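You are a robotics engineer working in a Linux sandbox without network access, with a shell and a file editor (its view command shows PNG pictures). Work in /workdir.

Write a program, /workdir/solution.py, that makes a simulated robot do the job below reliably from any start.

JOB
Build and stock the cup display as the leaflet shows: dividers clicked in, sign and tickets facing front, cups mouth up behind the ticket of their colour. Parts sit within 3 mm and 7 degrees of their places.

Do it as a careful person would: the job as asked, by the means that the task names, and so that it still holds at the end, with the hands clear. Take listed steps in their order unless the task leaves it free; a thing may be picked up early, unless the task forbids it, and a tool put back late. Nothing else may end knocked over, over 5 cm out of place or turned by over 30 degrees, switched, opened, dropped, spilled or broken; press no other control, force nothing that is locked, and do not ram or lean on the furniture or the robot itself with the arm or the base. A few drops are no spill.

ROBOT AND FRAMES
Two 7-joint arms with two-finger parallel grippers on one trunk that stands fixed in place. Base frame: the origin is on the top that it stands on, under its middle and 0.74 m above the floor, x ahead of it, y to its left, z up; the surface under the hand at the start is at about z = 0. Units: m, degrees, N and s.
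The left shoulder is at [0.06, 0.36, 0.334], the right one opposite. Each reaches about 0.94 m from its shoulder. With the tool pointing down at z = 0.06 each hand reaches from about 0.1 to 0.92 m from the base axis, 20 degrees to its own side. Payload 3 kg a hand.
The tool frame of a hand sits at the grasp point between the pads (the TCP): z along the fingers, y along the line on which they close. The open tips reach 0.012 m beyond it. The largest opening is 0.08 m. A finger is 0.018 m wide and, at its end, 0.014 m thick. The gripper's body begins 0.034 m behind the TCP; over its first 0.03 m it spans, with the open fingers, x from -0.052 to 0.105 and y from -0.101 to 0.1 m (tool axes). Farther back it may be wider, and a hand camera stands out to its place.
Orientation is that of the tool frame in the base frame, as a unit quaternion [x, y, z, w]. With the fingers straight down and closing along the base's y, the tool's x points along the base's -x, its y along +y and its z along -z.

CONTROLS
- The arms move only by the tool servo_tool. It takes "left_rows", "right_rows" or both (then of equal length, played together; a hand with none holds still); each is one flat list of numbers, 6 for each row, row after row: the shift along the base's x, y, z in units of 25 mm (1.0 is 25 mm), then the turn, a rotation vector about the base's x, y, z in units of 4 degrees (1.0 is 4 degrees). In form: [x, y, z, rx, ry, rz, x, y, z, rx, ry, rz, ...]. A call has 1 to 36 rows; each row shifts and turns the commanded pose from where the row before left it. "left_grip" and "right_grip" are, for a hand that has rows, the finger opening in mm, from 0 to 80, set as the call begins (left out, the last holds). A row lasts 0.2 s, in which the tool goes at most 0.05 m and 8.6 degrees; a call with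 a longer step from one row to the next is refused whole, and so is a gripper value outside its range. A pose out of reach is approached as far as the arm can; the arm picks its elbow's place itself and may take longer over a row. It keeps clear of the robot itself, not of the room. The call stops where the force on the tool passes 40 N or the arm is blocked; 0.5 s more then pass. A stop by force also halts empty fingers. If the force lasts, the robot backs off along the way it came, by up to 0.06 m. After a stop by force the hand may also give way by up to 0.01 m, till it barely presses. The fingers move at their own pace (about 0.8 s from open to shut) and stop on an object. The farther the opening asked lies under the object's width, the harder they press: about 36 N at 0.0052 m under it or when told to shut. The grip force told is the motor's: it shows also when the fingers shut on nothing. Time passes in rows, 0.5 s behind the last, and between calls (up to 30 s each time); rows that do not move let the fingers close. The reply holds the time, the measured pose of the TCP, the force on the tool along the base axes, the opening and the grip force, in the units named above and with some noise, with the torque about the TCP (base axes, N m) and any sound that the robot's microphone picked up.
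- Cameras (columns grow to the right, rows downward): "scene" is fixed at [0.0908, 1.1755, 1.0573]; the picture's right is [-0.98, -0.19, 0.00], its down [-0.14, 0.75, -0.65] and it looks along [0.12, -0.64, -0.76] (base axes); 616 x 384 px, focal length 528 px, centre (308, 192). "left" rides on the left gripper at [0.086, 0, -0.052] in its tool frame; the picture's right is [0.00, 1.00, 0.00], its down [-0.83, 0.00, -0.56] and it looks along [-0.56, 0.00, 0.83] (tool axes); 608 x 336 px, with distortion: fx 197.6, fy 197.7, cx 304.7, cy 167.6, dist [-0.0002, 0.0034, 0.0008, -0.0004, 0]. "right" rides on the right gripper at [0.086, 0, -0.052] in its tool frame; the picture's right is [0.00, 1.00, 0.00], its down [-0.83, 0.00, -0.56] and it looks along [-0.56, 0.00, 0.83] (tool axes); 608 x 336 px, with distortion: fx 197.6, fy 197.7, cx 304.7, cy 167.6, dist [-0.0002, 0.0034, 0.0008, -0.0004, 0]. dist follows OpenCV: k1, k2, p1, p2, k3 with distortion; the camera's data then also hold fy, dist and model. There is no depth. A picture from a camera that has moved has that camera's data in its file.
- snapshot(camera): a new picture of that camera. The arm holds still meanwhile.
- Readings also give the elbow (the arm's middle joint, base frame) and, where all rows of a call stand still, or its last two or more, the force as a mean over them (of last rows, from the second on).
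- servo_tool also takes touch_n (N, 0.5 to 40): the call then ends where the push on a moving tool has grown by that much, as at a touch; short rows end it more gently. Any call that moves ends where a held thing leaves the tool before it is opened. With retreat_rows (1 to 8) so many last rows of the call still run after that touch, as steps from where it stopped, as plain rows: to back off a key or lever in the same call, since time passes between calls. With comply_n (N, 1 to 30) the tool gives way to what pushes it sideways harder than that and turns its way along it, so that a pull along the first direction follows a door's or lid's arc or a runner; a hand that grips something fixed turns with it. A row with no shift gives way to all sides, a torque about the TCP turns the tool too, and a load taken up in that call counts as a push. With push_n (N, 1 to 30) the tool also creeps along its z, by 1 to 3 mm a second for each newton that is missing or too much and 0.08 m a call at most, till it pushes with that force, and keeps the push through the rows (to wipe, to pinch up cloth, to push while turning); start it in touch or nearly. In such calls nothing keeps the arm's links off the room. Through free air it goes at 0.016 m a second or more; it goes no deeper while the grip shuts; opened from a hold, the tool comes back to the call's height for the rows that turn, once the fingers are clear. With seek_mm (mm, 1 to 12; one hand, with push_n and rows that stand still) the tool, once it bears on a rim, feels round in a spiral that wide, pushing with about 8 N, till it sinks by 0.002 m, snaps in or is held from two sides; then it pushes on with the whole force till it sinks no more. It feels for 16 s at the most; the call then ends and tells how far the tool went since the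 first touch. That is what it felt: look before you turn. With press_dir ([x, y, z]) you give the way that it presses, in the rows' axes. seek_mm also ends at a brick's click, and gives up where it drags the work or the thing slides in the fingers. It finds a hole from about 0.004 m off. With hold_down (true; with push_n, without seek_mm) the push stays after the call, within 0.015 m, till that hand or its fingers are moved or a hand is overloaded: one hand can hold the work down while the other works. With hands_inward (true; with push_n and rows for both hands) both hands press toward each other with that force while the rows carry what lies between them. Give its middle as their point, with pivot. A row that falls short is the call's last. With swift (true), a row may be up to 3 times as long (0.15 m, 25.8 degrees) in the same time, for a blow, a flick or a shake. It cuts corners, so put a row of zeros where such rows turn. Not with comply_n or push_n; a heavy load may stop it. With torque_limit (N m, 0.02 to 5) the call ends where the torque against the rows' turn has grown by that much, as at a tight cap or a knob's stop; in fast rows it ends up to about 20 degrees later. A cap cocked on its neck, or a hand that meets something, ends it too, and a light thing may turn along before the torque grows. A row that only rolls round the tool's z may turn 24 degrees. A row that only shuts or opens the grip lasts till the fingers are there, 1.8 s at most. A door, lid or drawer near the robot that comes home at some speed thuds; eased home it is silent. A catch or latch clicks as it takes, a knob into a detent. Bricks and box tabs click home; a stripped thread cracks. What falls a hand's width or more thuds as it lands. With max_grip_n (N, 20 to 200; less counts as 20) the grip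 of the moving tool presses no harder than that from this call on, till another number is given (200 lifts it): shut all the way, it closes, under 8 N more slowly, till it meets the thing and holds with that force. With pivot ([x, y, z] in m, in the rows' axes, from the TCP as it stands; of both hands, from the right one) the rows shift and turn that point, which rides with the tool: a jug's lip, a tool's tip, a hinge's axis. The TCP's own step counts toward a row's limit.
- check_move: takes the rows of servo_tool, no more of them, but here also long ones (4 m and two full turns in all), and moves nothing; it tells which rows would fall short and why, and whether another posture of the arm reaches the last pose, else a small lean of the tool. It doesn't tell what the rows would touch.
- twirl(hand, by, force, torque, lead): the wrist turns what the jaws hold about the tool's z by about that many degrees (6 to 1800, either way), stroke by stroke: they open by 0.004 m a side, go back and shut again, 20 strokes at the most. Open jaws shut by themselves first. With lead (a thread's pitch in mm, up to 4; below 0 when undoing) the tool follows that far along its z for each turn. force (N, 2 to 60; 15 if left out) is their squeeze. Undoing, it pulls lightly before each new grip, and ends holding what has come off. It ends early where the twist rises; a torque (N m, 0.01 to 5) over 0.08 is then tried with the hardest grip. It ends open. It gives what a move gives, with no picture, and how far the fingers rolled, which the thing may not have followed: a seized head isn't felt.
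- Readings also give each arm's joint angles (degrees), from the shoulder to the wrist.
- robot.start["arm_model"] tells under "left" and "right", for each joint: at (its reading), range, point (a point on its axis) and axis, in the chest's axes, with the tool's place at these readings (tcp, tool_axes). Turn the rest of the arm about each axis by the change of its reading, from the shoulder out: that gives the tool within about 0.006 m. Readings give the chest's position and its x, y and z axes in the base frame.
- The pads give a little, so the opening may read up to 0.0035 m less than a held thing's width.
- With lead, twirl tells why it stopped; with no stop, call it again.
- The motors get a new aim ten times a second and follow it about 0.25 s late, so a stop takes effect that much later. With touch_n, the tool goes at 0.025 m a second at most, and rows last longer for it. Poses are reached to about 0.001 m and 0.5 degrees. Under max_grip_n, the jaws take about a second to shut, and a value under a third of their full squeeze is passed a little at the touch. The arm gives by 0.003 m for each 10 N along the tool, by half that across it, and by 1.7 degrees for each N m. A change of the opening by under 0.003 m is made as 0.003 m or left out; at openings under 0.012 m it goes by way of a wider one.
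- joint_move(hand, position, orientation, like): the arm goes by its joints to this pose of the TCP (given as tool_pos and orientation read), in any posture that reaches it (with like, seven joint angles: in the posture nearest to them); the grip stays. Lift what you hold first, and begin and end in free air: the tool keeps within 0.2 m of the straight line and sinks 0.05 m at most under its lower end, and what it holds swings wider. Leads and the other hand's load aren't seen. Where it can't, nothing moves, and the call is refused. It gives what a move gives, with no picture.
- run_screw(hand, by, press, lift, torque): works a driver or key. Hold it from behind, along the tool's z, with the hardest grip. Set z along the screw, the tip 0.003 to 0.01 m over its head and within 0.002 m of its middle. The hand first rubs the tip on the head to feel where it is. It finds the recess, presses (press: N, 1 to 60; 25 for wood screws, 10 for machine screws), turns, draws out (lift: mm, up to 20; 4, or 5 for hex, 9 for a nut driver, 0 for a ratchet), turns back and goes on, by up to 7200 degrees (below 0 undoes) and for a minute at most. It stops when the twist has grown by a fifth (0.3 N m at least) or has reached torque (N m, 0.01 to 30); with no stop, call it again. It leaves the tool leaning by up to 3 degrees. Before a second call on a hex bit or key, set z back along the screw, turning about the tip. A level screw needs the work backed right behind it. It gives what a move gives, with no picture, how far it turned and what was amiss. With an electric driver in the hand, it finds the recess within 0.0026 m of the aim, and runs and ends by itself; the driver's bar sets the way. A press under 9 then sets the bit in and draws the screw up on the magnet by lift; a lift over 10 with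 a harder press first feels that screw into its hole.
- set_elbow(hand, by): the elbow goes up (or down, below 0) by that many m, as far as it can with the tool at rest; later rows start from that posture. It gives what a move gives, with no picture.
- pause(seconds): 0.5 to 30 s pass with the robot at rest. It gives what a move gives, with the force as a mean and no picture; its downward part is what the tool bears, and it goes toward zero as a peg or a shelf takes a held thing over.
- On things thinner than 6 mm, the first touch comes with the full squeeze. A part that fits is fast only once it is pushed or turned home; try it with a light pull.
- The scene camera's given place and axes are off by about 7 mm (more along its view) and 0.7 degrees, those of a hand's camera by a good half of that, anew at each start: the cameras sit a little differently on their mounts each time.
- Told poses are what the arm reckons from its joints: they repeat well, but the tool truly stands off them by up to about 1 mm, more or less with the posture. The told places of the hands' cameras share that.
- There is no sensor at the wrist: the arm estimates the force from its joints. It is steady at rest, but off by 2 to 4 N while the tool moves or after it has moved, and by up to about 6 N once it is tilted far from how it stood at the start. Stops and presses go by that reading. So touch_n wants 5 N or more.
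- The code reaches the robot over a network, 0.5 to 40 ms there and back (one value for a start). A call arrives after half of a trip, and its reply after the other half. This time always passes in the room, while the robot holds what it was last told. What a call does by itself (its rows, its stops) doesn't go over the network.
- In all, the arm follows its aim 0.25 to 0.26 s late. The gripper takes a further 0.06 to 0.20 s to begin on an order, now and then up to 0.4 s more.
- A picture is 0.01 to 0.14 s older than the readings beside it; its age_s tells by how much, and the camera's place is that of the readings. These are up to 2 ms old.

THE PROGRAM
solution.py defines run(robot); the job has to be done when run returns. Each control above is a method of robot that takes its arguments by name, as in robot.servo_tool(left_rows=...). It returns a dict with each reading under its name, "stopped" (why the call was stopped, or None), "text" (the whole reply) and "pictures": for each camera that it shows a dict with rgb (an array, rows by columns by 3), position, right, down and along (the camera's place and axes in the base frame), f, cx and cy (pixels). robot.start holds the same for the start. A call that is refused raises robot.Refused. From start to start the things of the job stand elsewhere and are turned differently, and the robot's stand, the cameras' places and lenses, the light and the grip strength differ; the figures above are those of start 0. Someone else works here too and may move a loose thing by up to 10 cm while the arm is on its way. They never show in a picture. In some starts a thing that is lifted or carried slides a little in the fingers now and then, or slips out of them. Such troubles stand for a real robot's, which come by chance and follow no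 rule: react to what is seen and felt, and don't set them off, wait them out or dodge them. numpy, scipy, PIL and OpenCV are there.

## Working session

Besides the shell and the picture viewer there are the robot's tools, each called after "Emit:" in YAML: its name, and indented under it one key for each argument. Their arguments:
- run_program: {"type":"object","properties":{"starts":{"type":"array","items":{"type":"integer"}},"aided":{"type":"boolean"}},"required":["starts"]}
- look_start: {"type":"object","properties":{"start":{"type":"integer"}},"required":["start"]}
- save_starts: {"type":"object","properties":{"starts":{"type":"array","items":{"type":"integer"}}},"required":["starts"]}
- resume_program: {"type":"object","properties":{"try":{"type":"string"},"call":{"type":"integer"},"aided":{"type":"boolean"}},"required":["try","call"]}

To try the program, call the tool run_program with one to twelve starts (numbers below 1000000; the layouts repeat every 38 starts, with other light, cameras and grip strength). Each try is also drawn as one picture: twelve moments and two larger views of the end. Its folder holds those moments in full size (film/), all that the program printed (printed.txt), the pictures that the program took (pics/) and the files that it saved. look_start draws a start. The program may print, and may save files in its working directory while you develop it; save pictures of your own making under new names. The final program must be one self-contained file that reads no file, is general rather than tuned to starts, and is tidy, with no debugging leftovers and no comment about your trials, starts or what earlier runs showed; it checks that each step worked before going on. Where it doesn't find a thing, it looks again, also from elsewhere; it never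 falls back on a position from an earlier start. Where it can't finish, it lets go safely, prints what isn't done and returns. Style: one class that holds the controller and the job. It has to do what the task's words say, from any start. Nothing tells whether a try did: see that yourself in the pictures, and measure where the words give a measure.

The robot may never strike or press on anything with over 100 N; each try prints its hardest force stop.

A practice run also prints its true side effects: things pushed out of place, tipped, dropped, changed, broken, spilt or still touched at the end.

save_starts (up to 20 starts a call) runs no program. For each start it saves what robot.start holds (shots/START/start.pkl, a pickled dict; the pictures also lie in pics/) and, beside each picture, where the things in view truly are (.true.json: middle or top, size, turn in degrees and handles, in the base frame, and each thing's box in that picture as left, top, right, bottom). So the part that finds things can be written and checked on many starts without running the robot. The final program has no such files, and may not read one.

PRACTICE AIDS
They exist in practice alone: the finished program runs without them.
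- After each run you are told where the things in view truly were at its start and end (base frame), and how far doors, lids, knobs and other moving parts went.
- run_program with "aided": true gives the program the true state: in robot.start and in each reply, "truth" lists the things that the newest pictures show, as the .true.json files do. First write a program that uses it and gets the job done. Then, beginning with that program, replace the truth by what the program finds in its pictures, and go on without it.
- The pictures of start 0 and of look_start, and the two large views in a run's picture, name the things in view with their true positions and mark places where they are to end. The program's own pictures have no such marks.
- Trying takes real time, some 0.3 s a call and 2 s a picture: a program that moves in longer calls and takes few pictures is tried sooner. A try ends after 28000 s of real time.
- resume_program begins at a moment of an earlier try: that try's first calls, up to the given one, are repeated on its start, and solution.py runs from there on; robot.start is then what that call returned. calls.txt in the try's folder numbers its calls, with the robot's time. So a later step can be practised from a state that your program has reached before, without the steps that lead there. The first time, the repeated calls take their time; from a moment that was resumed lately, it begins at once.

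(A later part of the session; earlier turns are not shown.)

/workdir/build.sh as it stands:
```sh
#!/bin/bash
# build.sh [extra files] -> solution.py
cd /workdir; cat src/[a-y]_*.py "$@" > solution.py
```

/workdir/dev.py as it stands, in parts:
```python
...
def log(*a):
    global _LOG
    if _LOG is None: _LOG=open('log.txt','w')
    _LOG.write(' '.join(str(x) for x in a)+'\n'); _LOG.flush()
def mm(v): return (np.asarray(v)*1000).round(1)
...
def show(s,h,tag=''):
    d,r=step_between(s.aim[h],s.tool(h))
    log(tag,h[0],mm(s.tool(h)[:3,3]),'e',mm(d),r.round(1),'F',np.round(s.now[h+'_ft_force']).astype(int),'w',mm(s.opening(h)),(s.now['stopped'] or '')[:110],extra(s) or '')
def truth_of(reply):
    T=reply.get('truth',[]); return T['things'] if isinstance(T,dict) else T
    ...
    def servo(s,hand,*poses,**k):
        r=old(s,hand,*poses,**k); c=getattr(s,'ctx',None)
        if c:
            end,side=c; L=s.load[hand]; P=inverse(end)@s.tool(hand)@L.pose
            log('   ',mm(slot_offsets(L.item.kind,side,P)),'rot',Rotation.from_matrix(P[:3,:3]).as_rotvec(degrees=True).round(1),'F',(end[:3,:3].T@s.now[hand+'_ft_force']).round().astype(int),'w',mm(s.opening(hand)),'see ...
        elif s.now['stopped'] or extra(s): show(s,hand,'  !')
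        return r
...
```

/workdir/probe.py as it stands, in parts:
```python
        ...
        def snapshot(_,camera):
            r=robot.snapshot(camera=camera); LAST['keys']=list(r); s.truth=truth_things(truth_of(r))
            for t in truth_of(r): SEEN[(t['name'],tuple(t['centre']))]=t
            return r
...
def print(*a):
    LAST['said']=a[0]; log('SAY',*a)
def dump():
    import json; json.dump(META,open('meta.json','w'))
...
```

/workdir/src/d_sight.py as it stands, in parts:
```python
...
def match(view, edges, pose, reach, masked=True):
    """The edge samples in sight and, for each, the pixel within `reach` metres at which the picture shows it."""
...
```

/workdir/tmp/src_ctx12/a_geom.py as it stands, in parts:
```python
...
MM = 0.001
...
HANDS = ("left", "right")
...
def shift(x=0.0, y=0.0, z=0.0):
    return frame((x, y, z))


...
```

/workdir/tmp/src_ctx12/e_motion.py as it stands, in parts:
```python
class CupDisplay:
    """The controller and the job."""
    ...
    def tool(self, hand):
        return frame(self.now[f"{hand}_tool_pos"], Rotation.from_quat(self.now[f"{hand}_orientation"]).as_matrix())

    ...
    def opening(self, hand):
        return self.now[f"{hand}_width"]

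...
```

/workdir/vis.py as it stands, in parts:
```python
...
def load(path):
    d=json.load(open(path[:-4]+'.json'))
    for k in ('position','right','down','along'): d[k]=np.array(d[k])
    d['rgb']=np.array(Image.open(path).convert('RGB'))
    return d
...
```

```bash
cd /workdir; cat src/d_sight.py
```

```text
# ---------------------------------------------------------------- pictures

def view_of(hand, picture, tool, mount, opening, riding):
    """A hand camera's picture in logarithms, with a mask of what the spheres riding on the tool leave free."""
    image = np.log(cv2.GaussianBlur(np.asarray(picture["rgb"], np.float32), (0, 0), 0.7) + 10)
    view = SimpleNamespace(hand=hand, tool=tool, pose=tool @ mount, image=image, opening=opening,
                           dist=picture.get("dist", np.zeros(5)),
                           focal=np.array([picture["f"], picture.get("fy", picture["f"])]),
                           centre=np.array([picture["cx"], picture["cy"]]))
    view.free = np.pad(np.ones(np.array(image.shape[:2]) - 6, np.uint8), 3)
    centres = apply(inverse(mount), riding[:, :3])
    for (column, row), depth, radius in zip(pixels_of(view, centres), centres[:, 2], riding[:, 3]):
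        if depth > 0.03 and column > -500:
            cv2.circle(view.free, (round(column), round(row)), round(view.focal[0] * (radius + 4 * MM) / depth), 0, -1)
    return view


def pixels_of(view, points):
    """Where points in the camera's own frame show in its picture; far outside it if they do not."""
    x, y, z = np.moveaxis(points, -1, 0)
    x, y = x / np.maximum(z, 1e-3), y / np.maximum(z, 1e-3)
    k1, k2, p1, p2, k3 = view.dist
    square = x * x + y * y
    radial = 1 + square * (k1 + square * (k2 + square * k3))
    bent = np.stack([x * radial + 2 * p1 * x * y + p2 * (square + 2 * x * x),
                     y * radial + 2 * p2 * x * y + p1 * (square + 2 * y * y)], -1)
    return np.where(((z > 0.01) & (square < 4))[..., None], view.centre + view.focal * bent, -1000)


def project(view, points):
    return pixels_of(view, apply(inverse(view.pose), points))


def sampled(image, pixels):
    grid = np.asarray(pixels, np.float32)
    values = cv2.remap(image, grid.reshape(len(grid), -1, 2), None, cv2.INTER_LINEAR)
    return values.reshape(grid.shape[:-1] + image.shape[2:])


# ---------------------------------------------------------------- how things look

# Mixtures of the logarithms of red, green and blue, in units of a contrast that is just plain to see.
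LIGHT = np.array([0.5, 0.4, 0.1]) / 0.04
WARM = np.array([1.0, 0.0, -1.0]) / 0.06
PAPER = np.array([0.3, 1.0, -0.3]) / 0.05
CLEAR = np.array([-1.0, 0.7, 0.3]) / 0.01
TINTS = {"red": np.array([10.0, -10.0, 0.0]), "yellow": np.array([3.0, 7.0, -10.0]), "green": np.array([-20.0, 20.0, 0.0])}
# The logarithms of red and of blue over green.
HUES = {"red": (1.1, -0.05), "yellow": (0.3, -1.15), "green": (-0.7, -0.4), None: (0.0, 0.0), "wood": (0.4, -0.5)}
# The parts of a row that describes one sample of an edge.
POINT, TANGENT, TOWARD, FACING, ALSO_FACING, TINT = (slice(first, first + 3) for first in range(0, 18, 3))


def edge(start, end, toward, tint, facing=UP, also_facing=None):
    """Samples of a line (mm) across which `tint` rises in the direction `toward`, to a camera on the side `facing`."""
    start, end = np.array(start, float), np.array(end, float)
    count = max(int(min(norm(end - start) / 2, 1.6 * norm(end - start) ** 0.5)), 1)
    points = start + (np.arange(count)[:, None] + 0.5) / count * (end - start)
    rest = np.r_[unit(end - start), toward, facing, facing if also_facing is None else also_facing, tint]
    return np.c_[points * MM, np.tile(rest, (count, 1))]


def outline(corners, tint):
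    """Samples round a flat face within which `tint` is higher."""
    normal = unit(cross(corners[1] - corners[0], corners[2] - corners[1]))
    return np.vstack([edge(start, end, cross(normal, unit(end - start)), tint, normal)
                      for start, end in zip(corners, np.roll(corners, -1, 0))])


def rectangle(x, y, z, half_x, half_y):
    return np.array([(x + a * half_x, y + b * half_y, z) for a, b in ((-1, -1), (1, -1), (1, 1), (-1, 1))], float)


def circle(radius, z):
    angles = np.linspace(0, 2 * np.pi, 48, endpoint=False)
    return np.c_[radius * np.cos(angles), radius * np.sin(angles), np.full(len(angles), z)]


def silhouette(profile, half, tint, above=-np.inf):
    """Samples of the edges of a plate with a convex (x, z) profile, each to be seen where just one of its faces is."""
    starts = np.insert(np.array(profile, float), 1, 0, 1)
    ends, lines = np.roll(starts, -1, 0), []
    normals = unit(cross(Y, ends - starts))
    for (start, end, normal, before), side in itertools.product(zip(starts, ends, normals, np.roll(normals, 1, 0)), (1, -1)):
        lines.append(edge(start - half * Y, start + half * Y, -normal - before, tint, side * normal, -side * before))
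        lines += [edge(start + half * face, end + half * face, -normal - face, tint, side * normal, -side * face)
                  for face in (Y, -Y)]
    lines = np.vstack(lines)
    return lines[lines[:, 2] > above * MM]


def ridge(start, end, z):
    """Samples along both sides of the bright top face of a thin upright plate."""
    return np.vstack([edge((start, 2.2 * side, z), (end, 2.2 * side, z), -side * Y, LIGHT) for side in (1, -1)])


def pad_edges(opening):
    """The edges of the dark finger pads, in the tool frame."""
    inner = opening / 2 / MM
    return np.vstack([line for side in (1, -1) for line in (
        edge((9, side * (inner + 9.05), -4), (9, side * (inner + 9.05), 8), side * Y, LIGHT / 4, X),
        edge((9, side * (inner + 1), 9.6), (9, side * (inner + 8), 9.6), UP, LIGHT / 4, X))])


def moved(edges, pose):
    turned = edges[:, 3:15].reshape(-1, 3) @ pose[:3, :3].T
    return np.c_[apply(pose, edges[:, POINT]), turned.reshape(-1, 12), edges[:, TINT]]


DIVIDER_PROFILE = [(-70, -23), (70, -23), (70, 7), (68.8, 13.1), (65.3, 18.3), (60.1, 21.8), (54, 23),
                   (-62, 23), (-67.5, 20.5), (-70, 15)]


def cup_wall(tint):
    """Samples of a cup's coloured wall: its flanks, from wherever it is seen, and its border with the white rim."""
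    before, after = (apply(turn("z", angle), (1, 0, -0.14)) for angle in (-7.5, 7.5))
    facet = [edge((21.3, 0, -20), (27.1, 0, 23), -X, tint, side * before, -side * after) for side in (1, -1)]
    facet.append(edge((27.3, -2.9, 25.3), (27.3, 2.9, 25.3), -UP, tint, (1, 0, -0.3)))
    return np.vstack([moved(np.vstack(facet), turn("z", angle)) for angle in range(0, 360, 15)])


def guise_of(item):
    """The name under which `looks` knows a thing as it is now."""
    if not upright(item):
        return " ".join(filter(None, ("lying", item.colour, item.kind)))
    return f"{item.colour} ticket" if item.kind == "ticket" else item.kind


def lying_guises(name):
    return {"sign": [], "cup": [f"lying {colour} cup" for colour in LANES]}.get(name, [f"lying {name}"])


def block(half, bottom, top):
    return [(-half, bottom), (half, bottom), (half, top), (-half, top)]


@functools.cache
def looks(guise):
    """How a thing rests on the table, the level edges by which it is sought and those by which it is measured."""
    def known(rest, sought, edges=None, yaws=(0, 180), variants=(np.eye(4), turn("z", 180)), merit=0.6):
        return SimpleNamespace(rest=rest, sought=moved(sought, rest), edges=sought if edges is None else edges,
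                               yaws=np.arange(*yaws, 0.2 / np.abs(sought[:, :2]).max()), variants=variants, merit=merit)

    if guise == "tray":
        slots = [rectangle(SLOT_ROW[card] / MM, lane / MM, 18.3, 2.3, 25.8)
                 for card in ("stop", "ticket") for lane in LANES.values()]
        slots.append(rectangle(SLOT_ROW["sign"] / MM, 0, 18.3, 2, 110.2))
        return known(np.eye(4), np.vstack([outline(slot, -LIGHT / 2) for slot in slots]), yaws=(-60, 60), variants=[np.eye(4)])
    if guise == "leaflet":
        corners = np.array([(-212, -30, 10), (-212, 0, 6), (212, 0, 6), (212, -30, 10)])
        foot = np.vstack([edge(start, end, cross(unit(end - start), UP), PAPER) for start, end in zip(corners, corners[1:])])
        return known(np.eye(4), foot, yaws=(60, 120), variants=[np.eye(4)], merit=0.5)
    if guise == "cup":
        rim = np.vstack([outline(circle(29.6, 29.5), LIGHT), outline(circle(25.7, 29.5), -LIGHT)])
        return known(shift(z=0.03), rim, yaws=(0, 1), variants=[np.eye(4)], merit=0.5)
    if guise == "lying divider":
        face = np.array([(x, 6 if z < 0 else 2, z) for x, z in DIVIDER_PROFILE[::-1]])
        grooves = [edge((-68, 6 * side, -16), (68, 6 * side, -16), -UP, LIGHT, side * Y) for side in (1, -1)]
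        foot = silhouette(block(70, -23, -16), 6, LIGHT)
        edges = np.vstack([*grooves, silhouette(DIVIDER_PROFILE, 2, LIGHT, -15), foot[foot[:, 2] < -16.5 * MM]])
        return known(shift(z=4 * MM) @ turn("x", 96), np.vstack([outline(face, LIGHT), grooves[0]]), edges, (0, 360))
    if guise == "divider":
        blade, top = silhouette(DIVIDER_PROFILE, 2, 3 * WARM, -15), ridge(-62, 56, 23)
        foot = silhouette(block(70, -23, -16), 6, 3 * WARM)
        return known(shift(z=0.023), top, np.vstack([top, blade[np.abs(blade[:, 3]) < 1], foot[foot[:, 4] != 0]]))
    if guise == "sign":
        band = outline(np.array([(110, 2, 2), (-110, 2, 2), (-110, 2, 75), (110, 2, 75)]), TINTS["red"])
        top = outline(rectangle(0, 0, 75, 110, 2.2), LIGHT)
        return known(shift(z=0.08), top, np.vstack([top, band]))
    if guise == "rack":
        return known(np.eye(4), outline(rectangle(0, 0, 12, 104, 42), WARM / 2), silhouette(block(104, 0, 18), 42, WARM), merit=0.5)
    colour, _, kind = guise.removeprefix("lying ").rpartition(" ")
    if kind == "cup":
        lines = [edge((0, 21.3 * side, -20), (0, 27.1 * side, 23), -side * Y, TINTS[colour]) for side in (1, -1)]
        lines.append(edge((-25, -18, 25), (-25, 18, 25), -UP, TINTS[colour]))
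        quarters = [inverse(CUP_ON_ITS_SIDE) @ turn("z", angle) @ CUP_ON_ITS_SIDE for angle in (0, 90, 180, 270)]
        return known(CUP_ON_ITS_SIDE, np.vstack(lines), cup_wall(TINTS[colour]), (0, 360), quarters)
    length, thickness, height = SIZE[kind] / MM / 2
    profile = block(length, -height, height)
    if not guise.startswith("lying"):
        return known(shift(z=height * MM), silhouette(profile, thickness, TINTS.get(colour, -2 * WARM), 14 - height))
    tint = TINTS.get(colour, CLEAR)
    return known(shift(z=thickness * MM) @ turn("x", 90), outline(np.array([(x, thickness, z) for x, z in profile[::-1]]), tint),
                 silhouette(profile, thickness, tint), variants=[np.eye(4)])


# ---------------------------------------------------------------- finding and fitting

def slopes(views, grid, height, tint):
    """The views' mean direction in which a tint rises on a level plane, as complex numbers no longer than one."""
    total, weights = np.zeros(grid[0].shape), 1e-3
    for view in views:
        points = apply(inverse(view.pose), np.dstack([*grid, np.full_like(grid[0], height)])).astype(np.float32)
        pixels = pixels_of(view, points)
        level = sampled(view.image @ np.float32(tint), pixels)
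        slope = (cv2.Sobel(level, -1, 0, 1) + 1j * cv2.Sobel(level, -1, 1, 0)) / 8
        weight = sampled(view.free, pixels) * (view.pose[2, 3] - height) ** 2 / dot(points, points) ** 2 / 10
        total, weights = total + weight * slope / np.hypot(np.abs(slope), 1), weights + weight
    return total / np.maximum(weights, 0.5)


def candidates(views, edges, low, high, yaws, count):
    """The likeliest planar poses of some level edges between two corners, each with its score."""
    cell = 2 * MM
    rim = int(np.abs(edges[:, :2]).max() * 1.2 / cell) + 2
    shape = [fft.next_fast_len(int((b - a) / cell) + 2 * rim + 1) for a, b in zip(low, high)]
    grid = np.array(low, np.float32)[:, None, None] + (np.indices(shape, np.float32) - rim) * cell
    edges = edges[np.abs(edges[:, 5]) < 0.2]
    layers, layer_of = np.unique(np.c_[np.round(edges[:, 2] / cell) * cell, np.abs(edges[:, TINT])], axis=0, return_inverse=True)
    layers = [edges[layer_of.ravel() == index] for index in range(len(layers))]
    spectra = [fft.fft2(slopes(views, grid, layer[:, 2].mean(), layer[0, TINT]).astype(np.complex64)) for layer in layers]
    best, best_yaw = np.zeros(shape), np.zeros(shape)
    for yaw in yaws:
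        product = 0
        for layer, spectrum in zip(layers, spectra):
            turned, stamp = moved(layer, turn("z", yaw)), np.zeros(shape, np.complex64)
            rising = unit(turned[:, 6:8]) @ (1, 1j) * np.sign(layer[:, TINT] @ layer[0, TINT])
            np.add.at(stamp, tuple(np.round(turned[:, :2] / cell).astype(int).T), rising)
            product = product + spectrum * fft.fft2(stamp).conj()
        score = fft.ifft2(product).real / len(edges)
        best_yaw[score > best], best = yaw, np.maximum(best, score)
    inside = (grid[0] >= low[0]) & (grid[0] <= high[0]) & (grid[1] >= low[1]) & (grid[1] <= high[1])
    peaks = np.argwhere(inside & (best > 0) & (best == ndimage.maximum_filter(best * inside, 9)))
    peaks = sorted(map(tuple, peaks), key=lambda peak: -best[peak])[:count]
    return [(best[peak], planar(grid[0][peak], grid[1][peak], best_yaw[peak])) for peak in peaks]


def match(view, edges, pose, reach, masked=True):
    """The edge samples in sight and, for each, the pixel within `reach` metres at which the picture shows it."""
    placed = moved(edges, pose)
    sight = view.pose[:3, 3] - placed[:, POINT]
    pixels = project(view, placed[:, POINT])
    ahead = project(view, placed[:, POINT] + 1e-4 * placed[:, TANGENT]) - pixels
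    inward = project(view, placed[:, POINT] + 1e-4 * placed[:, TOWARD]) - pixels
    seen = np.minimum(dot(placed[:, FACING], sight), dot(placed[:, ALSO_FACING], sight)) > 0
    seen &= (sampled(view.free | (not masked), pixels) > 0) & (norm(ahead) > 3e-5 * view.focal[0] / norm(sight))
    if not seen.any():
        return None
    pixels, ahead, edges, sight = pixels[seen], unit(ahead[seen]), edges[seen], sight[seen]
    normals = ahead[:, ::-1] * (1, -1)
    normals *= np.sign(dot(normals, inward[seen]))[:, None]
    spread = np.clip(reach * view.focal[0] / norm(sight), 1.2, 12)[:, None]
    steps = np.arange(-np.ceil(spread.max()) - 1.5, np.ceil(spread.max()) + 1.6, 0.5)
    lines = pixels[:, None] + steps[:, None] * normals[:, None]
    profile = dot(sum(sampled(view.image, lines + aside * ahead[:, None]) for aside in (-1.2, 0, 1.2)) / 3, edges[:, None, TINT])
    slope, steps = (profile[:, 3:] - profile[:, :-3]) / 1.5, (steps[3:] + steps[:-3]) / 2
    before, peak, after, steps = slope[:, :-2], slope[:, 1:-1], slope[:, 2:], steps[1:-1]
    merit = np.where((peak >= before) & (peak > after) & (np.abs(steps) <= spread + 0.3),
                     np.sqrt(np.maximum(peak, 0)) * np.exp(-(steps / spread) ** 2 / 2), 0)
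    best = np.arange(len(merit)), merit.argmax(1)
    offset = steps[best[1]] + 0.25 * (before - after)[best] / np.minimum((before + after - 2 * peak)[best], -1e-6)
    strength = np.where(merit[best] > 0, np.maximum(peak[best], 0), 0)
    offset = np.where(strength > 0, offset, 0)
    return SimpleNamespace(view=view, points=edges[:, POINT], pixels=pixels + offset[:, None] * normals, normals=normals,
                           weight=strength ** 2 / (strength ** 2 + 0.5), offset=offset, seen=seen)


def misfit(found, pose):
    """How far (pixels) the matched samples lie off, and how that changes as the thing or the camera is nudged."""
    view = found.view
    relative = inverse(view.pose) @ pose
    points = apply(relative, found.points)
    pull = np.c_[found.normals, -dot(found.normals, points[:, :2]) / points[:, 2]] * view.focal[0] / points[:, 2:]
    own = pull @ relative[:3, :3]
    return (dot(found.pixels - pixels_of(view, points), found.normals),
            np.c_[own, cross(found.points, own)], -np.c_[pull, cross(points, pull)])


def robust_step(rows, errors, weights, stiffness, start, noise):
    """The change that best removes the errors, heedless of outliers, against springs that are stretched by `start`."""
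    change = np.zeros(rows.shape[1])
    for scale in (4, 2, 1, 1, 1):
        trust = weights / (1 + ((errors - rows @ change) / (scale * noise)) ** 2) ** 2
        change = np.linalg.solve(rows.T * trust @ rows + np.diag(stiffness), rows.T * trust @ errors - stiffness * start)
    return change


def sliding(pose):
    """The nudges with which a thing slides and turns on a level top."""
    x, y, z = pose[:3, :3]
    return np.array([np.r_[x, 0, 0, 0], np.r_[y, 0, 0, 0], np.r_[0, 0, 0, z * 10]]).T


TUMBLING = np.diag([1, 1, 1, 25, 25, 25])


def freedom_of(guise, pose):
    """The nudges that a thing at rest allows: an upright cup need not turn, and the sign may lean in its holder."""
    if guise == "cup":
        return sliding(pose)[:, :2]
    return np.c_[sliding(pose), (0, 0, 0, 8, 0, 0)] if guise == "sign" else sliding(pose)


def fitted(views, edges, pose, freedom=None, reaches=(3, 2, 1.5), leeway=5 * MM):
    """The pose near the given one at which the edges fit the views best."""
    freedom = sliding(pose) if freedom is None else freedom
    total = np.zeros(freedom.shape[1])
    for reach in reaches:
        matches = [found for view in views if (found := match(view, edges, pose, reach * MM))]
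        if matches:
            errors, rows, _ = (np.concatenate(part) for part in zip(*(misfit(found, pose) for found in matches)))
            weights = np.concatenate([found.weight for found in matches])
            change = robust_step(rows @ freedom, errors, weights, np.full(len(total), leeway ** -2), total, 0.8)
            pose, total = nudged(pose, freedom @ change), total + change
    return pose


def support(views, edges, pose):
    """The share of the edges in sight that the views bear out, and how much evidence that is. Near views count most."""
    nearness = np.array([norm(view.pose[:3, 3] - pose[:3, 3]) ** -4 for view in views])
    shown = in_sight = 0.0
    for near, view in zip(nearness / nearness.sum(), views):
        if found := match(view, edges, pose, 1.5 * MM):
            shown += near * (found.weight * (np.abs(found.offset) < 1.3)).sum()
            in_sight += near * len(found.weight)
    return shown / max(in_sight, 1e-9), shown


def align_by_pads(views):
    """Corrects one camera's views roughly, by the finger pads, which stay put in the mean of its pictures."""
    mean, edges = copy.copy(views[0]), pad_edges(views[0].opening)
    mean.image, mean.free, mean.pose = sum(view.image for view in views) / len(views), mean.free | 1, CAMERA
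    fits = [fitted([mean], edges, frame(CAMERA[:3, :3] @ offset * MM), np.eye(6)[:, :3], (4, 3, 1.5))
            for offset in itertools.product((0, -5, 5), (0, -5, 5), (0, -7, 7, -14, 14))]
    tool = max(fits, key=lambda fit: support([mean], edges, fit)[0])
    for view in views:
        view.pose = view.tool @ inverse(tool) @ CAMERA


def calibrated(views, tray):
    """How each camera sits on its hand, from the pads and the tray together, and the tray's pose."""
    mounts = {hand: next((inverse(view.tool) @ view.pose for view in views if view.hand == hand), CAMERA)
              for hand in HANDS}
    stiffness, total = np.r_[np.full(3, 0.05), np.tile(np.repeat((6 * MM, 0.006), 3), 2)] ** -2, np.zeros(15)
    for reach in (5, 4, 3, 2, 2, 1.5):
        blocks = [np.zeros((0, 17))]
        for view in views:
            targets = [(match(view, pad_edges(view.opening), view.tool, 1.5 * MM, masked=False), view.tool,
                        4 / sum(other.hand == view.hand for other in views), 0)]
            if norm(view.pose[:2, 3] - tray[:2, 3]) < 0.3:
                targets.append((match(view, looks("tray").edges, tray, reach * MM), tray, 0.1, 1))
            for found, pose, weight, free in targets:
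                if found:
                    errors, own, camera = misfit(found, pose)
                    blocks.append(np.c_[errors, weight * found.weight, free * own @ sliding(pose),
                                        camera * (view.hand == "left"), camera * (view.hand == "right")])
        table = np.vstack(blocks)
        change = robust_step(table[:, 2:], table[:, 0], table[:, 1], stiffness, total, 0.5 * reach)
        total, tray = total + change, nudged(tray, sliding(tray) @ change[:3])
        mounts = {hand: nudged(mounts[hand], part) for hand, part in zip(HANDS, change[3:].reshape(2, 6))}
        for view in views:
            view.pose = view.tool @ mounts[view.hand]
    return mounts, tray


def best_fit(views, edges, guesses, freedom, reaches):
    """Of the fits that begin at some guesses, the one for which there is most evidence."""
    fits = []
    for guess in guesses:
        pose = fitted(views, edges, guess, freedom, reaches)
        share, evidence = support(views, edges, pose)
        fits.append(SimpleNamespace(pose=pose, share=share, evidence=evidence))
    return max(fits, key=lambda fit: fit.evidence)


def guesses_near(guise, pose):
    """A divider's long edges fit anywhere along its length, so its ends are sought from several places."""
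    return [pose @ shift(x=along * MM) for along in ((0, -7, 7) if guise.endswith("divider") else (0,))]


def measured(views, guise, pose, reaches=(3, 2, 1.5)):
    """The pose near the given one that fits a thing best, with its support."""
    return best_fit(views, looks(guise).edges, guesses_near(guise, pose), freedom_of(guise, pose), reaches)


def sightings(views, guise, low, high, count, ground=0.0, merit=None):
    """The fits, best first, of the things of one guise that the views show between two corners of a level top."""
    model, found, up = looks(guise), [], shift(z=ground)
    merit = merit or model.merit
    for score, pose in candidates(views, moved(model.sought, up), low, high, model.yaws, count):
        if score > merit - 0.25:
            fit = max((measured(views, guise, up @ pose @ model.rest @ variant, (4, 3, 2, 1.5)) for variant in model.variants),
                      key=lambda fit: fit.evidence)
            fit.merit = (score + fit.share) / 2
            found.append(fit)
    return sorted((fit for fit in found if fit.merit > merit), key=lambda fit: -fit.merit)


def fallen_sightings(views, name, spot, radius):
    """The fits, best first, of a part that has come to rest near a spot, on the table or the tray, level or askew."""
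    def askew(guise, guesses):
        fit = best_fit(views, looks(guise).edges, guesses, TUMBLING, (6, 4, 3, 2, 1.5))
        return SimpleNamespace(guise=guise, pose=fit.pose, merit=fit.share - 0.06)

    kind, found = name.split()[-1], []
    guises = [(name, "xy")] + [(guise, "y" if kind == "cup" else "xz") for guise in lying_guises(name)]
    for (guise, axes), ground in itertools.product(guises, (0, SEAT, SEAT + SLOT_DEPTH)):
        tilts = [turn(axis, sign * angle) for angle in USUAL_TILTS[kind] for axis in axes for sign in (1, -1)]
        for level in sightings(views, guise, spot - radius, spot + radius, 5, ground, 0.3):
            found.append(SimpleNamespace(guise=guise, pose=level.pose, merit=level.share))
            found += [askew(guise, [level.pose @ tilt]) for tilt in (np.eye(4), *tilts)]
    for _ in range(2):
        found += [askew(fit.guise, guesses_near(fit.guise, fit.pose)) for fit in sorted(found, key=lambda fit: -fit.merit)[:4]]
    return sorted(found, key=lambda fit: -fit.merit)


def hues_at(views, points, normals):
    """The logarithms of red and of blue over green, against the table's grey, wherever the views show the points."""
    found = [np.zeros((0, 2))]
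    for view in views:
        pixels = project(view, points)
        seen = (dot(unit(view.pose[:3, 3] - points), normals) > 0.25) & (sampled(view.free, pixels) > 0)
        colours = sampled(view.image, pixels)[seen] - np.median(view.image[::8, ::8], (0, 1))
        found.append(colours[:, ::2] - colours[:, 1:2])
    return np.vstack(found)


def colour_of(views, pose):
    """The colour that a cup's wall mostly shows, if any."""
    points = np.vstack([circle(27, 20), circle(25.5, 10)]) * MM
    hues = hues_at(views, apply(pose, points), (unit(points * (1, 1, 0)) - 0.14 * UP) @ pose[:3, :3].T)
    nearest = norm(hues[:, None] - np.array(list(HUES.values()))).argmin(1)
    votes = np.bincount(nearest, minlength=len(HUES))[:len(LANES)]
    return list(HUES)[votes.argmax()] if votes.max() > 0.25 * len(hues) else None


def label_out(views, pose):
    """Of the poses in which a ticket has the same outline, the one that puts its white label where the views show it."""
    label = np.array([(x, 2.5, z) for x in range(-20, 2, 3) for z in (-3, 1, 5, 9)]) * MM

    def whiteness(pose):
        return np.sign(0.45 - norm(hues_at(views, apply(pose, label), pose[:3, 1]))).sum()

    return max((pose @ flip for flip in FLIPS if (pose @ flip)[2, 2] > -0.7), key=lambda pose: whiteness(pose) + pose[2, 2])


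def nose_found(views, pose):
    """Of the two ways round in which a fallen divider may lie, the one whose rounded corners the views show."""
    edges = looks("lying divider").edges
    corners = edges[(np.abs(edges[:, 3]) > 0.2) & (np.abs(edges[:, 5]) > 0.2)]
    return max((pose, pose @ turn("z", 180)), key=lambda pose: support(views, corners, pose)[0])


def columns_over(views, low, high):
    """The x, y and height of what looks brown or red from wherever it is seen, between two corners of the table."""
    axes = [np.arange(a, b, 0.02) for a, b in zip(low, high)] + [np.arange(0.01, 0.2, 0.015)]
    points = np.stack(np.meshgrid(*axes, indexing="ij"), -1).reshape(-1, len(axes[2]), 3)
    hits, misses = 0, 0
    for view in views:
        warmth = view.image[..., 0] - view.image[..., 1]
        warm = cv2.dilate(np.uint8(warmth - np.median(warmth) > 0.2), np.ones((13, 13), np.uint8))
        pixels = project(view, points)
        seen = sampled(view.free, pixels) * (norm(points - view.pose[:3, 3]) < 0.5)
        hits, misses = hits + seen * sampled(warm, pixels), misses + seen * sampled(1 - warm, pixels)
    filled = (hits > 1) & (misses == 0)
    return np.c_[points[:, 0, :2], (filled * points[..., 2]).max(1)][filled[:, 0]]


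def looking_at(x, y, azimuth=0, lean=12, distance=0.38):
    """The tool pose from which the hand's camera looks down at a spot on the table."""
    return planar(x, y, azimuth) @ turn("y", -lean) @ shift(z=distance) @ turn("y", 34) @ DOWN @ frame(-CAMERA[:3, 3])
```

```bash
cd /workdir; sed -n 222,252p runs/062_start126/calls.txt | cut -c1-200; sed -n 60,140p runs/062_start126/log.txt | grep -E "^\[|  ! |end|SAY" | cut -c1-160; cat src/a_geom.py | sed -n 1,275p | grep -n "^def \|^[A-Z_]* = " | cut -c1-150
```

```text
222 318.0 s joint_move
223 318.7 s servo_tool
224 320.7 s joint_move
225 322.4 s joint_move
226 323.7 s joint_move
227 324.6 s joint_move
228 325.3 s servo_tool
229 325.3 s snapshot
230 327.2 s servo_tool
231 330.1 s servo_tool
232 331.7 s servo_tool
233 332.6 s servo_tool
234 333.3 s servo_tool
235 334.0 s servo_tool
236 335.6 s servo_tool
237 336.4 s servo_tool
238 337.9 s servo_tool
239 338.8 s servo_tool
240 340.0 s joint_move
241 341.0 s joint_move
242 342.5 s joint_move
243 345.1 s joint_move
244 347.1 s servo_tool
245 349.2 s joint_move
246 352.7 s servo_tool
247 354.8 s servo_tool
248 356.9 s joint_move
249 357.8 s servo_tool
250 358.7 s servo_tool
251 360.2 s servo_tool
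252 361.1 s servo_tool
[618s 888r] divider  [210.  376.7] r w46 lean96 at[-30,-10,-1] op60 -> w4 lean0 at[40,0,21] op62 to [302.1 135.2] side1 c3.5
  ! l [419.2 157.2 273.9] e [0. 0. 0.] [0. 0. 0.] F [-1  2  0] w 61.9 stopped in row 15 (left hand): the force on the tool changed by as much as was asked; the 
SAY Setback: the left hand missed the divider in the other hand.
[713s 1007r] divider  [209.4 377.3] r w46 lean96 at[-42,-10,-1] op60 -> w4 lean12 at[25,0,14] op62 to [302.1 135.2] side1 c3.7
  ! l [374.5  31.  394. ] e [0. 0. 0.] [0. 0. 0.] F [-2  2  0] w 61.9 stopped in row 12 (left hand): the force on the tool changed by as much as was asked; the 
SAY Setback: the left hand missed the divider in the other hand.
[807s 1108r] divider  [208.5 377.7] r w46 lean96 at[-42,-10,-1] op60 -> w4 lean12 at[25,0,14] op62 to [302.1 135.2] side1 c3.8
  ! l [374.5  30.9 393.8] e [0. 0. 0.] [0. 0. 0.] F [-2  2  1] w 61.9 stopped in row 12 (left hand): the force on the tool changed by as much as was asked; the 
SAY Setback: the left hand missed the divider in the other hand.
[908s 1222r] divider  [208.6 378.2] r w46 lean96 at[-30,-10,-1] op60 -> w4 lean0 at[40,0,21] op62 to [302.1 135.2] side1 c3.7
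  ! l [405.2  43.4 374.5] e [0. 0. 0.] [0. 0. 0.] F [0 2 0] w 61.9 stopped in row 14 (left hand): the force on the tool changed by as much as was asked; the com
SAY Setback: the left hand missed the divider in the other hand.
[1010s 1332r] divider  [207.1 378.5] r w46 lean96 at[-42,-10,-1] op60 -> w4 lean12 at[25,0,14] op62 to [302.1 135.2] side1 c3.8
  ! l [374.2  32.4 394. ] e [0. 0. 0.] [0. 0. 0.] F [-2  2  0] w 61.9 stopped in row 12 (left hand): the force on the tool changed by as much as was asked; the 
SAY Setback: the left hand missed the divider in the other hand.
[1073s 1403r] stop  [ 246.1 -172.1] l w5 lean12 at[0,0,18] op21 to [226.1 100.1] side1 c1.7
[1119s 1467r] stop  [ 239.8 -239.6] l w5 lean0 at[0,0,18] op21 to [226.2  30.1] side-1 c0.9
[1158s 1529r] stop  [ 233.3 -307.8] l w52 lean10 at[0,4,24] op64 to [226.2 -39.9] side-1 c2.2
[1198s 1597r] ticket green [ 198.  -167.9] l w52 lean0 at[0,0,17] op54 to [204.2 -39.9] side1 c1.7
[1242s 1665r] ticket yellow [ 185.2 -302.1] l w52 lean35 at[0,0,17] op54 to [204.2  30.1] side1 c4.1
[1304s 1749r] ticket red [ 193.1 -235.1] l w52 lean25 at[0,0,17] op64 to [204.1 100.1] side1 c2.3
17:MM = 0.001
18:FAR = 0.03
19:HANDS = ("left", "right")
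20:OTHER = {"left": "right", "right": "left"}
25:def frame(position=(0, 0, 0), rotation=np.eye(3)):
31:def shift(x=0.0, y=0.0, z=0.0):
35:def turn(axis, degrees):
39:def planar(x, y, yaw, z=0.0):
43:def yaw_of(pose):
47:def inverse(pose):
51:def apply(pose, points):
55:def step_between(start, end):
61:def nudged(pose, change):
66:def dot(a, b):
70:def cross(a, b):
74:def norm(a):
78:def unit(a):
83:DOWN = turn("y", 180)
84:FLIPS = [np.eye(4), *(turn(axis, 180) for axis in "xyz")]
90:LINKS = ((0, 0.333, 0), (0, 0, -1), (0, 0.316, 1), (0.0825, 0, 1),
92:ARM_BASE = np.array([0.06, -0.36, 0.001])
93:MIRROR = {"right": np.ones(3), "left": np.array([1.0, -1.0, 1.0])}
94:HAND_MOUNT = np.radians(225)
95:READING_SIGN = np.array([1, 1, 1, -1, 1, -1, 1])
96:READING_ZERO = np.array([0, 0, 0, 0, 0, 180, 45])
97:JOINT_LOW = np.radians([-164, -99, -164, -174, -164, 1, -164])
98:JOINT_HIGH = np.radians([164, 99, 164, -6, 164, 213, 164])
99:JOINT_LEVER = np.array([0.8, 0.8, 0.5, 0.5, 0.25, 0.25, 0.15])
100:RAISED = np.radians([0, -25, 0, -115, 0, 90, 45])
103:LINK_SPHERES = np.array([
113:SPHERE_LINK = LINK_SPHERES[:, 0].astype(int)
116:BODY_SPHERES = np.array(
124:WRIST_SPHERE = np.array([(0, 0, -.12, .01)])
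127:FINGER_SPHERES = np.array(
133:def hand_spheres(opening):
138:LINK_OFFSETS = np.array([turn("x", 90 * twist) @ shift(a, 0, d) for a, d, twist in LINKS])
141:def link_frames(hand, joints):
156:def tool_pose(hand, joints):
161:def arm_spheres(hand, joints, on_tool):
169:def tool_track(hand, way):
174:def detour(hand, way):
181:def limit_gap(joints):
185:def postures(hand, pose, count=140):
219:def follow(hand, joints, goal, steps=2):
236:def solid(pose, half, rounding=0.0):
242:def post(x, y, bottom, top, radius):
246:def solid_gaps(centres, radii, solids):
268:def sphere_gaps(centres, radii, others, other_radii):
```

```bash
cd /workdir; cat > hx.py <<'EOF'
import pickle
def run(robot):
    s=CupDisplay(robot); out=[]
    def snap(tag):
        s.servo('left',rest=1)
        d=dict(tag=tag,tools={h:s.tool(h) for h in HANDS},open={h:s.opening(h) for h in HANDS},pics={})
        for c in ('left','right','scene'):
            r=robot.snapshot(camera=c); d['pics'][c]=r['pictures'][c]; d['truth_'+c]=truth_of(r)
        out.append(d); pickle.dump(out,open('hx.pkl','wb'))
        log(tag,[(h,mm(s.tool(h)[:3,3]),s.tool(h)[:3,1].round(2),s.tool(h)[:3,2].round(2),mm(s.opening(h))) for h in HANDS])
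        log([t for c in ('left','right','scene') for t in d['truth_'+c] if 'divider' in t['name'] and t['centre'][2]>.1][:1])
    snap('standoff')
    r=s.servo('left',s.aim['left']@shift(z=0.07),touch_n=8,pace=5*MM); show(s,'left')
    snap('in')
EOF
./build.sh dev.py hx.py
```

```text
(no output)
```

Emit:
resume_program:
  try: "062_start126"
  call: 245
  aided: true

```text
start 126: the program ran to its end; ended at 354 s after 9 calls; force stops 0; side effects: cups divider is still touched; picture: runs/063_start126/film.png
truly, at the start (base frame, m): front stop middle [0.246, -0.172, 0.03], turned -95.0 degrees; red price ticket middle [0.192, -0.235, 0.023], turned -95.0 degrees; small red cup middle [0.314, -0.24, 0.03], turned -93.0 degrees; small red cup middle [0.458, -0.336, 0.03], turned -138.0 degrees; front stop middle [0.239, -0.24, 0.03], turned -95.0 degrees; yellow price ticket middle [0.185, -0.303, 0.023], turned -95.0 degrees; small yellow cup middle [0.36, -0.331, 0.03], turned -72.0 degrees; small yellow cup middle [0.45, -0.099, 0.03], turned -88.0 degrees; front stop middle [0.233, -0.307, 0.03], turned -95.0 degrees; green price ticket middle [0.198, -0.167, 0.023], turned -95.0 degrees; small green cup middle [0.337, -0.15, 0.03], turned -38.0 degrees; small green cup middle [0.436, -0.225, 0.03], turned -86.0 degrees; header sign middle [0.426, 0.32, 0.08], turned -101.0 degrees; lane divider middle [0.258, 0.202, 0.023], turned -65.0 degrees; lane divider middle [0.275, 0.258, 0.023], turned -90.0 degrees; lane divider middle [0.292, 0.297, 0.004], turned -85.0 degrees
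truly, at the end (base frame, m): front stop middle [0.246, -0.172, 0.03], turned -95.0 degrees; red price ticket middle [0.192, -0.235, 0.023], turned -95.0 degrees; small red cup middle [0.314, -0.24, 0.03], turned -93.0 degrees; small red cup middle [0.458, -0.336, 0.03], turned -138.0 degrees; front stop middle [0.239, -0.24, 0.03], turned -95.0 degrees; yellow price ticket middle [0.185, -0.303, 0.023], turned -95.0 degrees; small yellow cup middle [0.36, -0.331, 0.03], turned -72.0 degrees; small yellow cup middle [0.45, -0.099, 0.03], turned -88.0 degrees; front stop middle [0.233, -0.307, 0.03], turned -95.0 degrees; green price ticket middle [0.198, -0.167, 0.023], turned -95.0 degrees; small green cup middle [0.337, -0.15, 0.03], turned -38.0 degrees; small green cup middle [0.436, -0.225, 0.03], turned -86.0 degrees; header sign middle [0.426, 0.32, 0.08], turned -101.0 degrees; lane divider middle [0.303, -0.075, 0.029], turned -90.0 degrees; lane divider middle [0.303, -0.005, 0.029], turned -90.0 degrees; lane divider middle [0.302, 0.065, 0.029], turned -90.0 degrees
```

```bash
cd /workdir; cat runs/063_start126/log.txt | cut -c1-400; python3 - <<'EOF'
import pickle,numpy as np,cv2
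D=pickle.load(open('runs/063_start126/hx.pkl','rb'))
rows=[]
for d in D:
    ims=[cv2.resize(np.asarray(d['pics'][c]['rgb'],np.uint8),(608,336)) for c in ('left','right','scene')]
    rows.append(np.hstack(ims))
cv2.imwrite('tmp/m.png',np.vstack(rows)[...,::-1])
EOF
```

```text
standoff [('left', array([429.1, 200.4, 310.7]), array([ 0.56,  0.45, -0.7 ]), array([-0.18, -0.75, -0.63]), np.float64(62.2)), ('right', array([349.4, 158.3, 236.3]), array([0.12, 0.71, 0.7 ]), array([ 0.57,  0.53, -0.63]), np.float64(44.9))]
[]
 l [418.  155.1 272.4] e [0. 0. 0.] [0. 0. 0.] F [-1  0 -1] w 62.2 stopped in row 14 (left hand): the force on the tool changed by as much as was asked; the commanded pose now l 
in [('left', array([417.9, 155.3, 273.3]), array([ 0.56,  0.45, -0.7 ]), array([-0.17, -0.76, -0.63]), np.float64(62.2)), ('right', array([350. , 156.3, 233.7]), array([0.14, 0.71, 0.69]), array([ 0.57,  0.51, -0.64]), np.float64(44.9))]
[]
```

View /workdir/tmp/m.png

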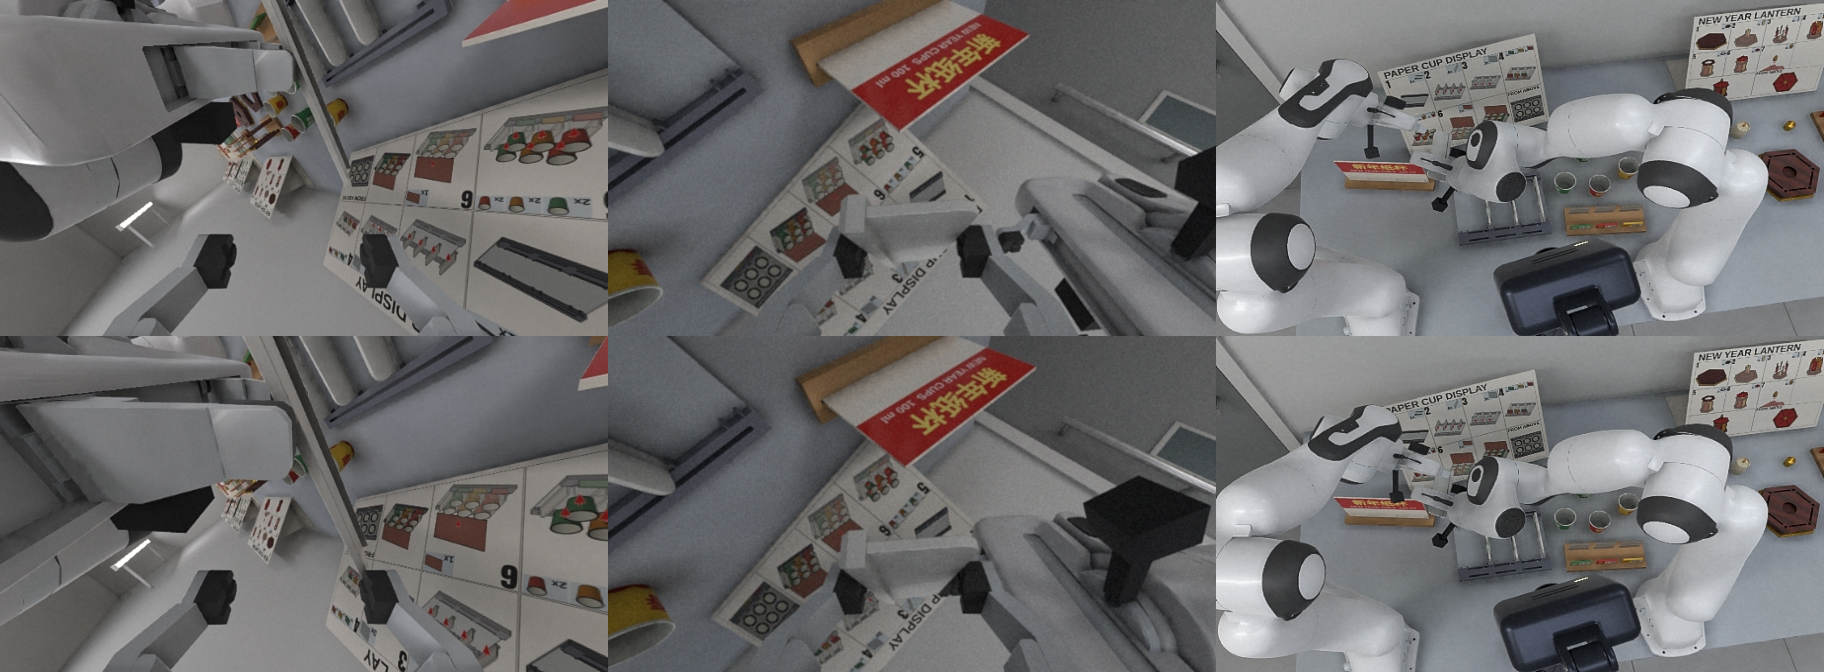

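```bash
cd /workdir; for f in runs/0[3-6]*/log.txt; do awk -v f=$(basename $(dirname $f)) '/^\[.*divider.* -> /{ if(p)print f,p,res; p=$0; res="ok"; sub(/^\[[^]]*\] divider +/,"",p); next} /^\[/{ if(p)print f,p,res; p=""} /missed the divider in the other/{res="MISSED"} /slipped/{if(res=="ok")res="slip"} END{if(p)print f,p,res}' $f; done | sed 's/  */ /g; s/ to \[.*\] side/ s/' > tmp/ho.txt; wc -l tmp/ho.txt; python3 - <<'EOF'
import re,collections
C=collections.Counter(); L=collections.defaultdict(set)
for l in open('/workdir/tmp/ho.txt'):
    m=re.findall(r'at\[(-?\d+)',l); op=re.findall(r'op(\d+)',l); run=l.split()[0]
    if int(run[:3])<46: continue
    k=(abs(int(m[0])),abs(int(m[0])-int(m[1])),op[1],l.split()[-1]); C[k]+=1; L[k].add(int(run.split('start')[1])%38)
for k in sorted(C): print(k,C[k],sorted(L[k]))
EOF
cat plan2.py | head -40
```

```text
115 tmp/ho.txt
(0, 40, '20', 'MISSED') 1 [19]
(0, 40, '20', 'ok') 13 [1, 3, 12, 25, 27, 32, 33]
(0, 40, '20', 'slip') 3 [3, 12, 33]
(0, 40, '34', 'ok') 1 [12]
(0, 40, '62', 'ok') 1 [12]
(0, 40, '78', 'ok') 9 [3, 6, 7, 12, 19, 26]
(0, 40, '78', 'slip') 1 [3]
(1, 26, '48', 'ok') 5 [3]
(1, 41, '48', 'ok') 1 [3]
(14, 26, '34', 'ok') 1 [1]
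(14, 54, '20', 'ok') 1 [27]
(15, 40, '20', 'ok') 1 [32]
(15, 40, '78', 'ok') 4 [5, 22, 32]
(15, 55, '20', 'ok') 1 [32]
(15, 55, '34', 'ok') 3 [7, 26, 32]
(29, 69, '34', 'ok') 1 [19]
(30, 55, '20', 'MISSED') 1 [12]
(30, 55, '20', 'ok') 2 [3, 19]
(30, 55, '20', 'slip') 1 [1]
(30, 70, '62', 'MISSED') 5 [12]
(30, 70, '62', 'ok') 2 [7]
(30, 70, '62', 'slip') 2 [12]
(42, 67, '20', 'ok') 2 [26]
(42, 67, '48', 'slip') 1 [1]
(42, 67, '62', 'MISSED') 3 [12]
(42, 67, '78', 'ok') 1 [32]
(42, 82, '62', 'ok') 1 [26]
(42, 82, '78', 'ok') 1 [26]
"plan2.py <layouts> [-v] [kind]: plans from the surveyed things of earlier runs"
import sys,json,time,glob,re; sys.path.insert(0,'/workdir')
from solution import *
import solution as S, mock
def surveyed(k):
    for f in sorted(glob.glob('/workdir/runs/0[3-9]*/meta.json'))[::-1]:
        if int(re.search(r'start(\d+)',f).group(1))%38==k:
            for m in json.load(open(f)):
                if isinstance(m,dict) and len(m.get('things',[]))>=20 and not any(t[3] for t in m['things']): return m['things']
def scene(k):
    s=CupDisplay(mock.Mock(S,k)); s.things=[thing(a,np.array(p),c) for a,c,p,_ in surveyed(k)]
    s.tray=s.things[0]; s.rack=next(t for t in s.things if t.kind=='rack')
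    for t in s.things:
        if t.kind in('stop','ticket'): t.stand=s.rack
    s.fixtures=[TABLE,*WALLS,solid(shift(.615,s.tray.pose[1,3]+.1,.133)@turn('y',35.6)@shift(.05),(.06,.22,.17))]
    s.places=places_in(s.tray.pose); s.park('left'); s.park('right'); return s
def plan_next(s,kind):
    p=next(filter(None,s.plans(kind)),None)
    if not p or not p.hold: raise RuntimeError
    return p
def play(s,kind,verbose=False):
    o=[]
    while any(t.kind==kind and not t.place for t in s.things) and len(o)<14:
        d=kind in('stop','ticket') and s.plan_drag(s.rack)
        if d: o.append('DRAG'); s.move_stand(s.rack,frame(d.step)@s.rack.pose)
        try: p=plan_next(s,kind)
        except RuntimeError as e: o.append('FAIL'); s.things=[t for t in s.things if t.kind!=kind or t.place]; break
        if verbose: print(desc(p))
        p.item.pose=p.leave.end; p.item.stand=None
        if any(p.place is q for q in s.places): p.place.item=p.item; p.item.place=p.place; o.append(('H' if p.meeting else '')+('e' if p.leave.hold.drop else '')+'%.1f'%p.cost)
        else: o.append('Hstand' if p.meeting else 'stand' if upright(p.item) else 'lay')
    return kind[0]+':'+','.join(o)
if __name__=='__main__':
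    for k in [int(a) for a in sys.argv[1:] if a.isdigit()]:
        s=scene(k); t0=time.time(); only=[a for a in sys.argv if a in SIZE] or KIT
        print(k,'y%.2f'%s.tray.pose[1,3],*[play(s,kind,'-v' in sys.argv) for kind in only],'t',round(time.time()-t0),flush=True)
```

```bash
cd /workdir; python3 - <<'EOF'
import re,glob,numpy as np
R=[]
for f in glob.glob('runs/062*/log.txt')+glob.glob('runs/05[0-5]*/log.txt')+glob.glob('runs/04[6-9]*/log.txt'):
    for l in open(f):
        m=re.match(r'  placed cup \[([^\]]*)\].*fit \[([^\]]*)\] share ([\d.]+) (\w+)',l)
        if m:
            t=np.array([float(x) for x in m[1].split(',')]); g=np.array([float(x) for x in m[2].split()])
            R.append((np.hypot(*t[:2]),np.hypot(*g[:2]),np.hypot(*(t-g)[:2]),m[4]=='True'))
R=np.array(R); print(len(R))
for i,n in enumerate(('true','fit','err')): print(n,np.percentile(R[:,i],(50,75,90,95,99,100)).round(2))
print((R[:,1]>1.5).mean(),(R[:,1]>1.9).mean(),R[R[:,3]>0,0].max(), R[R[:,1]<1.5,0].max())
EOF
grep -h "REVIEW" runs/062*/log.txt | cut -c1-150; grep -h "placed sign" runs/062*/log.txt | cut -c1-120
```

```text
220
true [0.76 1.08 1.43 1.59 2.02 2.1 ]
fit [0.64 0.94 1.3  1.58 2.11 2.26]
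err [0.58 0.85 1.   1.17 1.37 1.56]
0.06363636363636363 0.01818181818181818 2.024845673131659 2.024845673131659
REVIEW [] open 0 seen 15
REVIEW [('s', '[1.1,2.1,0.0] y0 t1')] open 0 seen 16
REVIEW [] open 0 seen 15
REVIEW [] open 0 seen 16
REVIEW [] open 0 seen 15
REVIEW [] open 0 seen 16
REVIEW [] open 0 seen 15
REVIEW [] open 0 seen 16
REVIEW [] open 0 seen 15
REVIEW [('s', '[-0.3,2.4,0.0] y-0 t2')] open 1 seen 15
REVIEW [('s', '[-0.3,2.4,0.0] y-0 t2')] open 1 seen 15
REVIEW [] open 0 seen 15
REVIEW [] open 0 seen 16
REVIEW [] open 0 seen 15
REVIEW [('s', '[-0.2,2.2,0.0] y-0 t1')] open 0 seen 16
REVIEW [] open 0 seen 15
REVIEW [('s', '[0.9,1.8,0.0] y-0 t2')] open 0 seen 16
REVIEW [] open 0 seen 15
REVIEW [] open 0 seen 16
REVIEW [] open 0 seen 15
REVIEW [('s', '[0.8,1.9,0.0] y-0 t1')] open 0 seen 16
REVIEW [] open 0 seen 15
REVIEW [('s', '[-0.7,2.0,0.0] y-0 t1')] open 0 seen 16
REVIEW [] open 0 seen 15
REVIEW [] open 0 seen 16
  placed sign [1.1,2.1,0.0] y0 t1 fit [ 0.7  1.1 -0. ] share 0.06 True 
  placed sign [-0.1,1.8,0.0] y0 t1 fit [-0.1  1.7 -0. ] share 0.08 True 
  placed sign [0.3,1.5,0.0] y-0 t1 fit [ 0.4  1.6 -0. ] share 0.07 True 
  placed sign [-0.3,1.9,0.0] y-0 t1 fit [-0.5  1.4 -0. ] share 0.09 True 
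  placed sign [-0.3,2.4,0.0] y-0 t2 fit [ 0.5  1.8 -0. ] share 0.07 True 
  placed sign [-0.2,1.8,0.0] y-0 t1 fit [-0.5  1.2 -0. ] share 0.07 True 
  placed sign [-0.2,2.2,0.0] y-0 t1 fit [0.1 1.2 0. ] share 0.06 True 
  placed sign [0.9,1.8,0.0] y-0 t2 fit [ 0.4  1.7 -0. ] share 0.09 True 
  placed sign [-0.3,1.8,0.0] y0 t1 fit [-0.5  1.2 -0. ] share 0.08 True 
  placed sign [0.8,1.9,0.0] y-0 t1 fit [ 0.5  1.7 -0. ] share 0.09 True 
  placed sign [-0.7,2.0,0.0] y-0 t1 fit [ 0.1  1.6 -0. ] share 0.03 True 
  placed sign [-0.4,1.5,0.0] y-0 t1 fit [ 0.1  2.2 -0. ] share 0.07 True 
```

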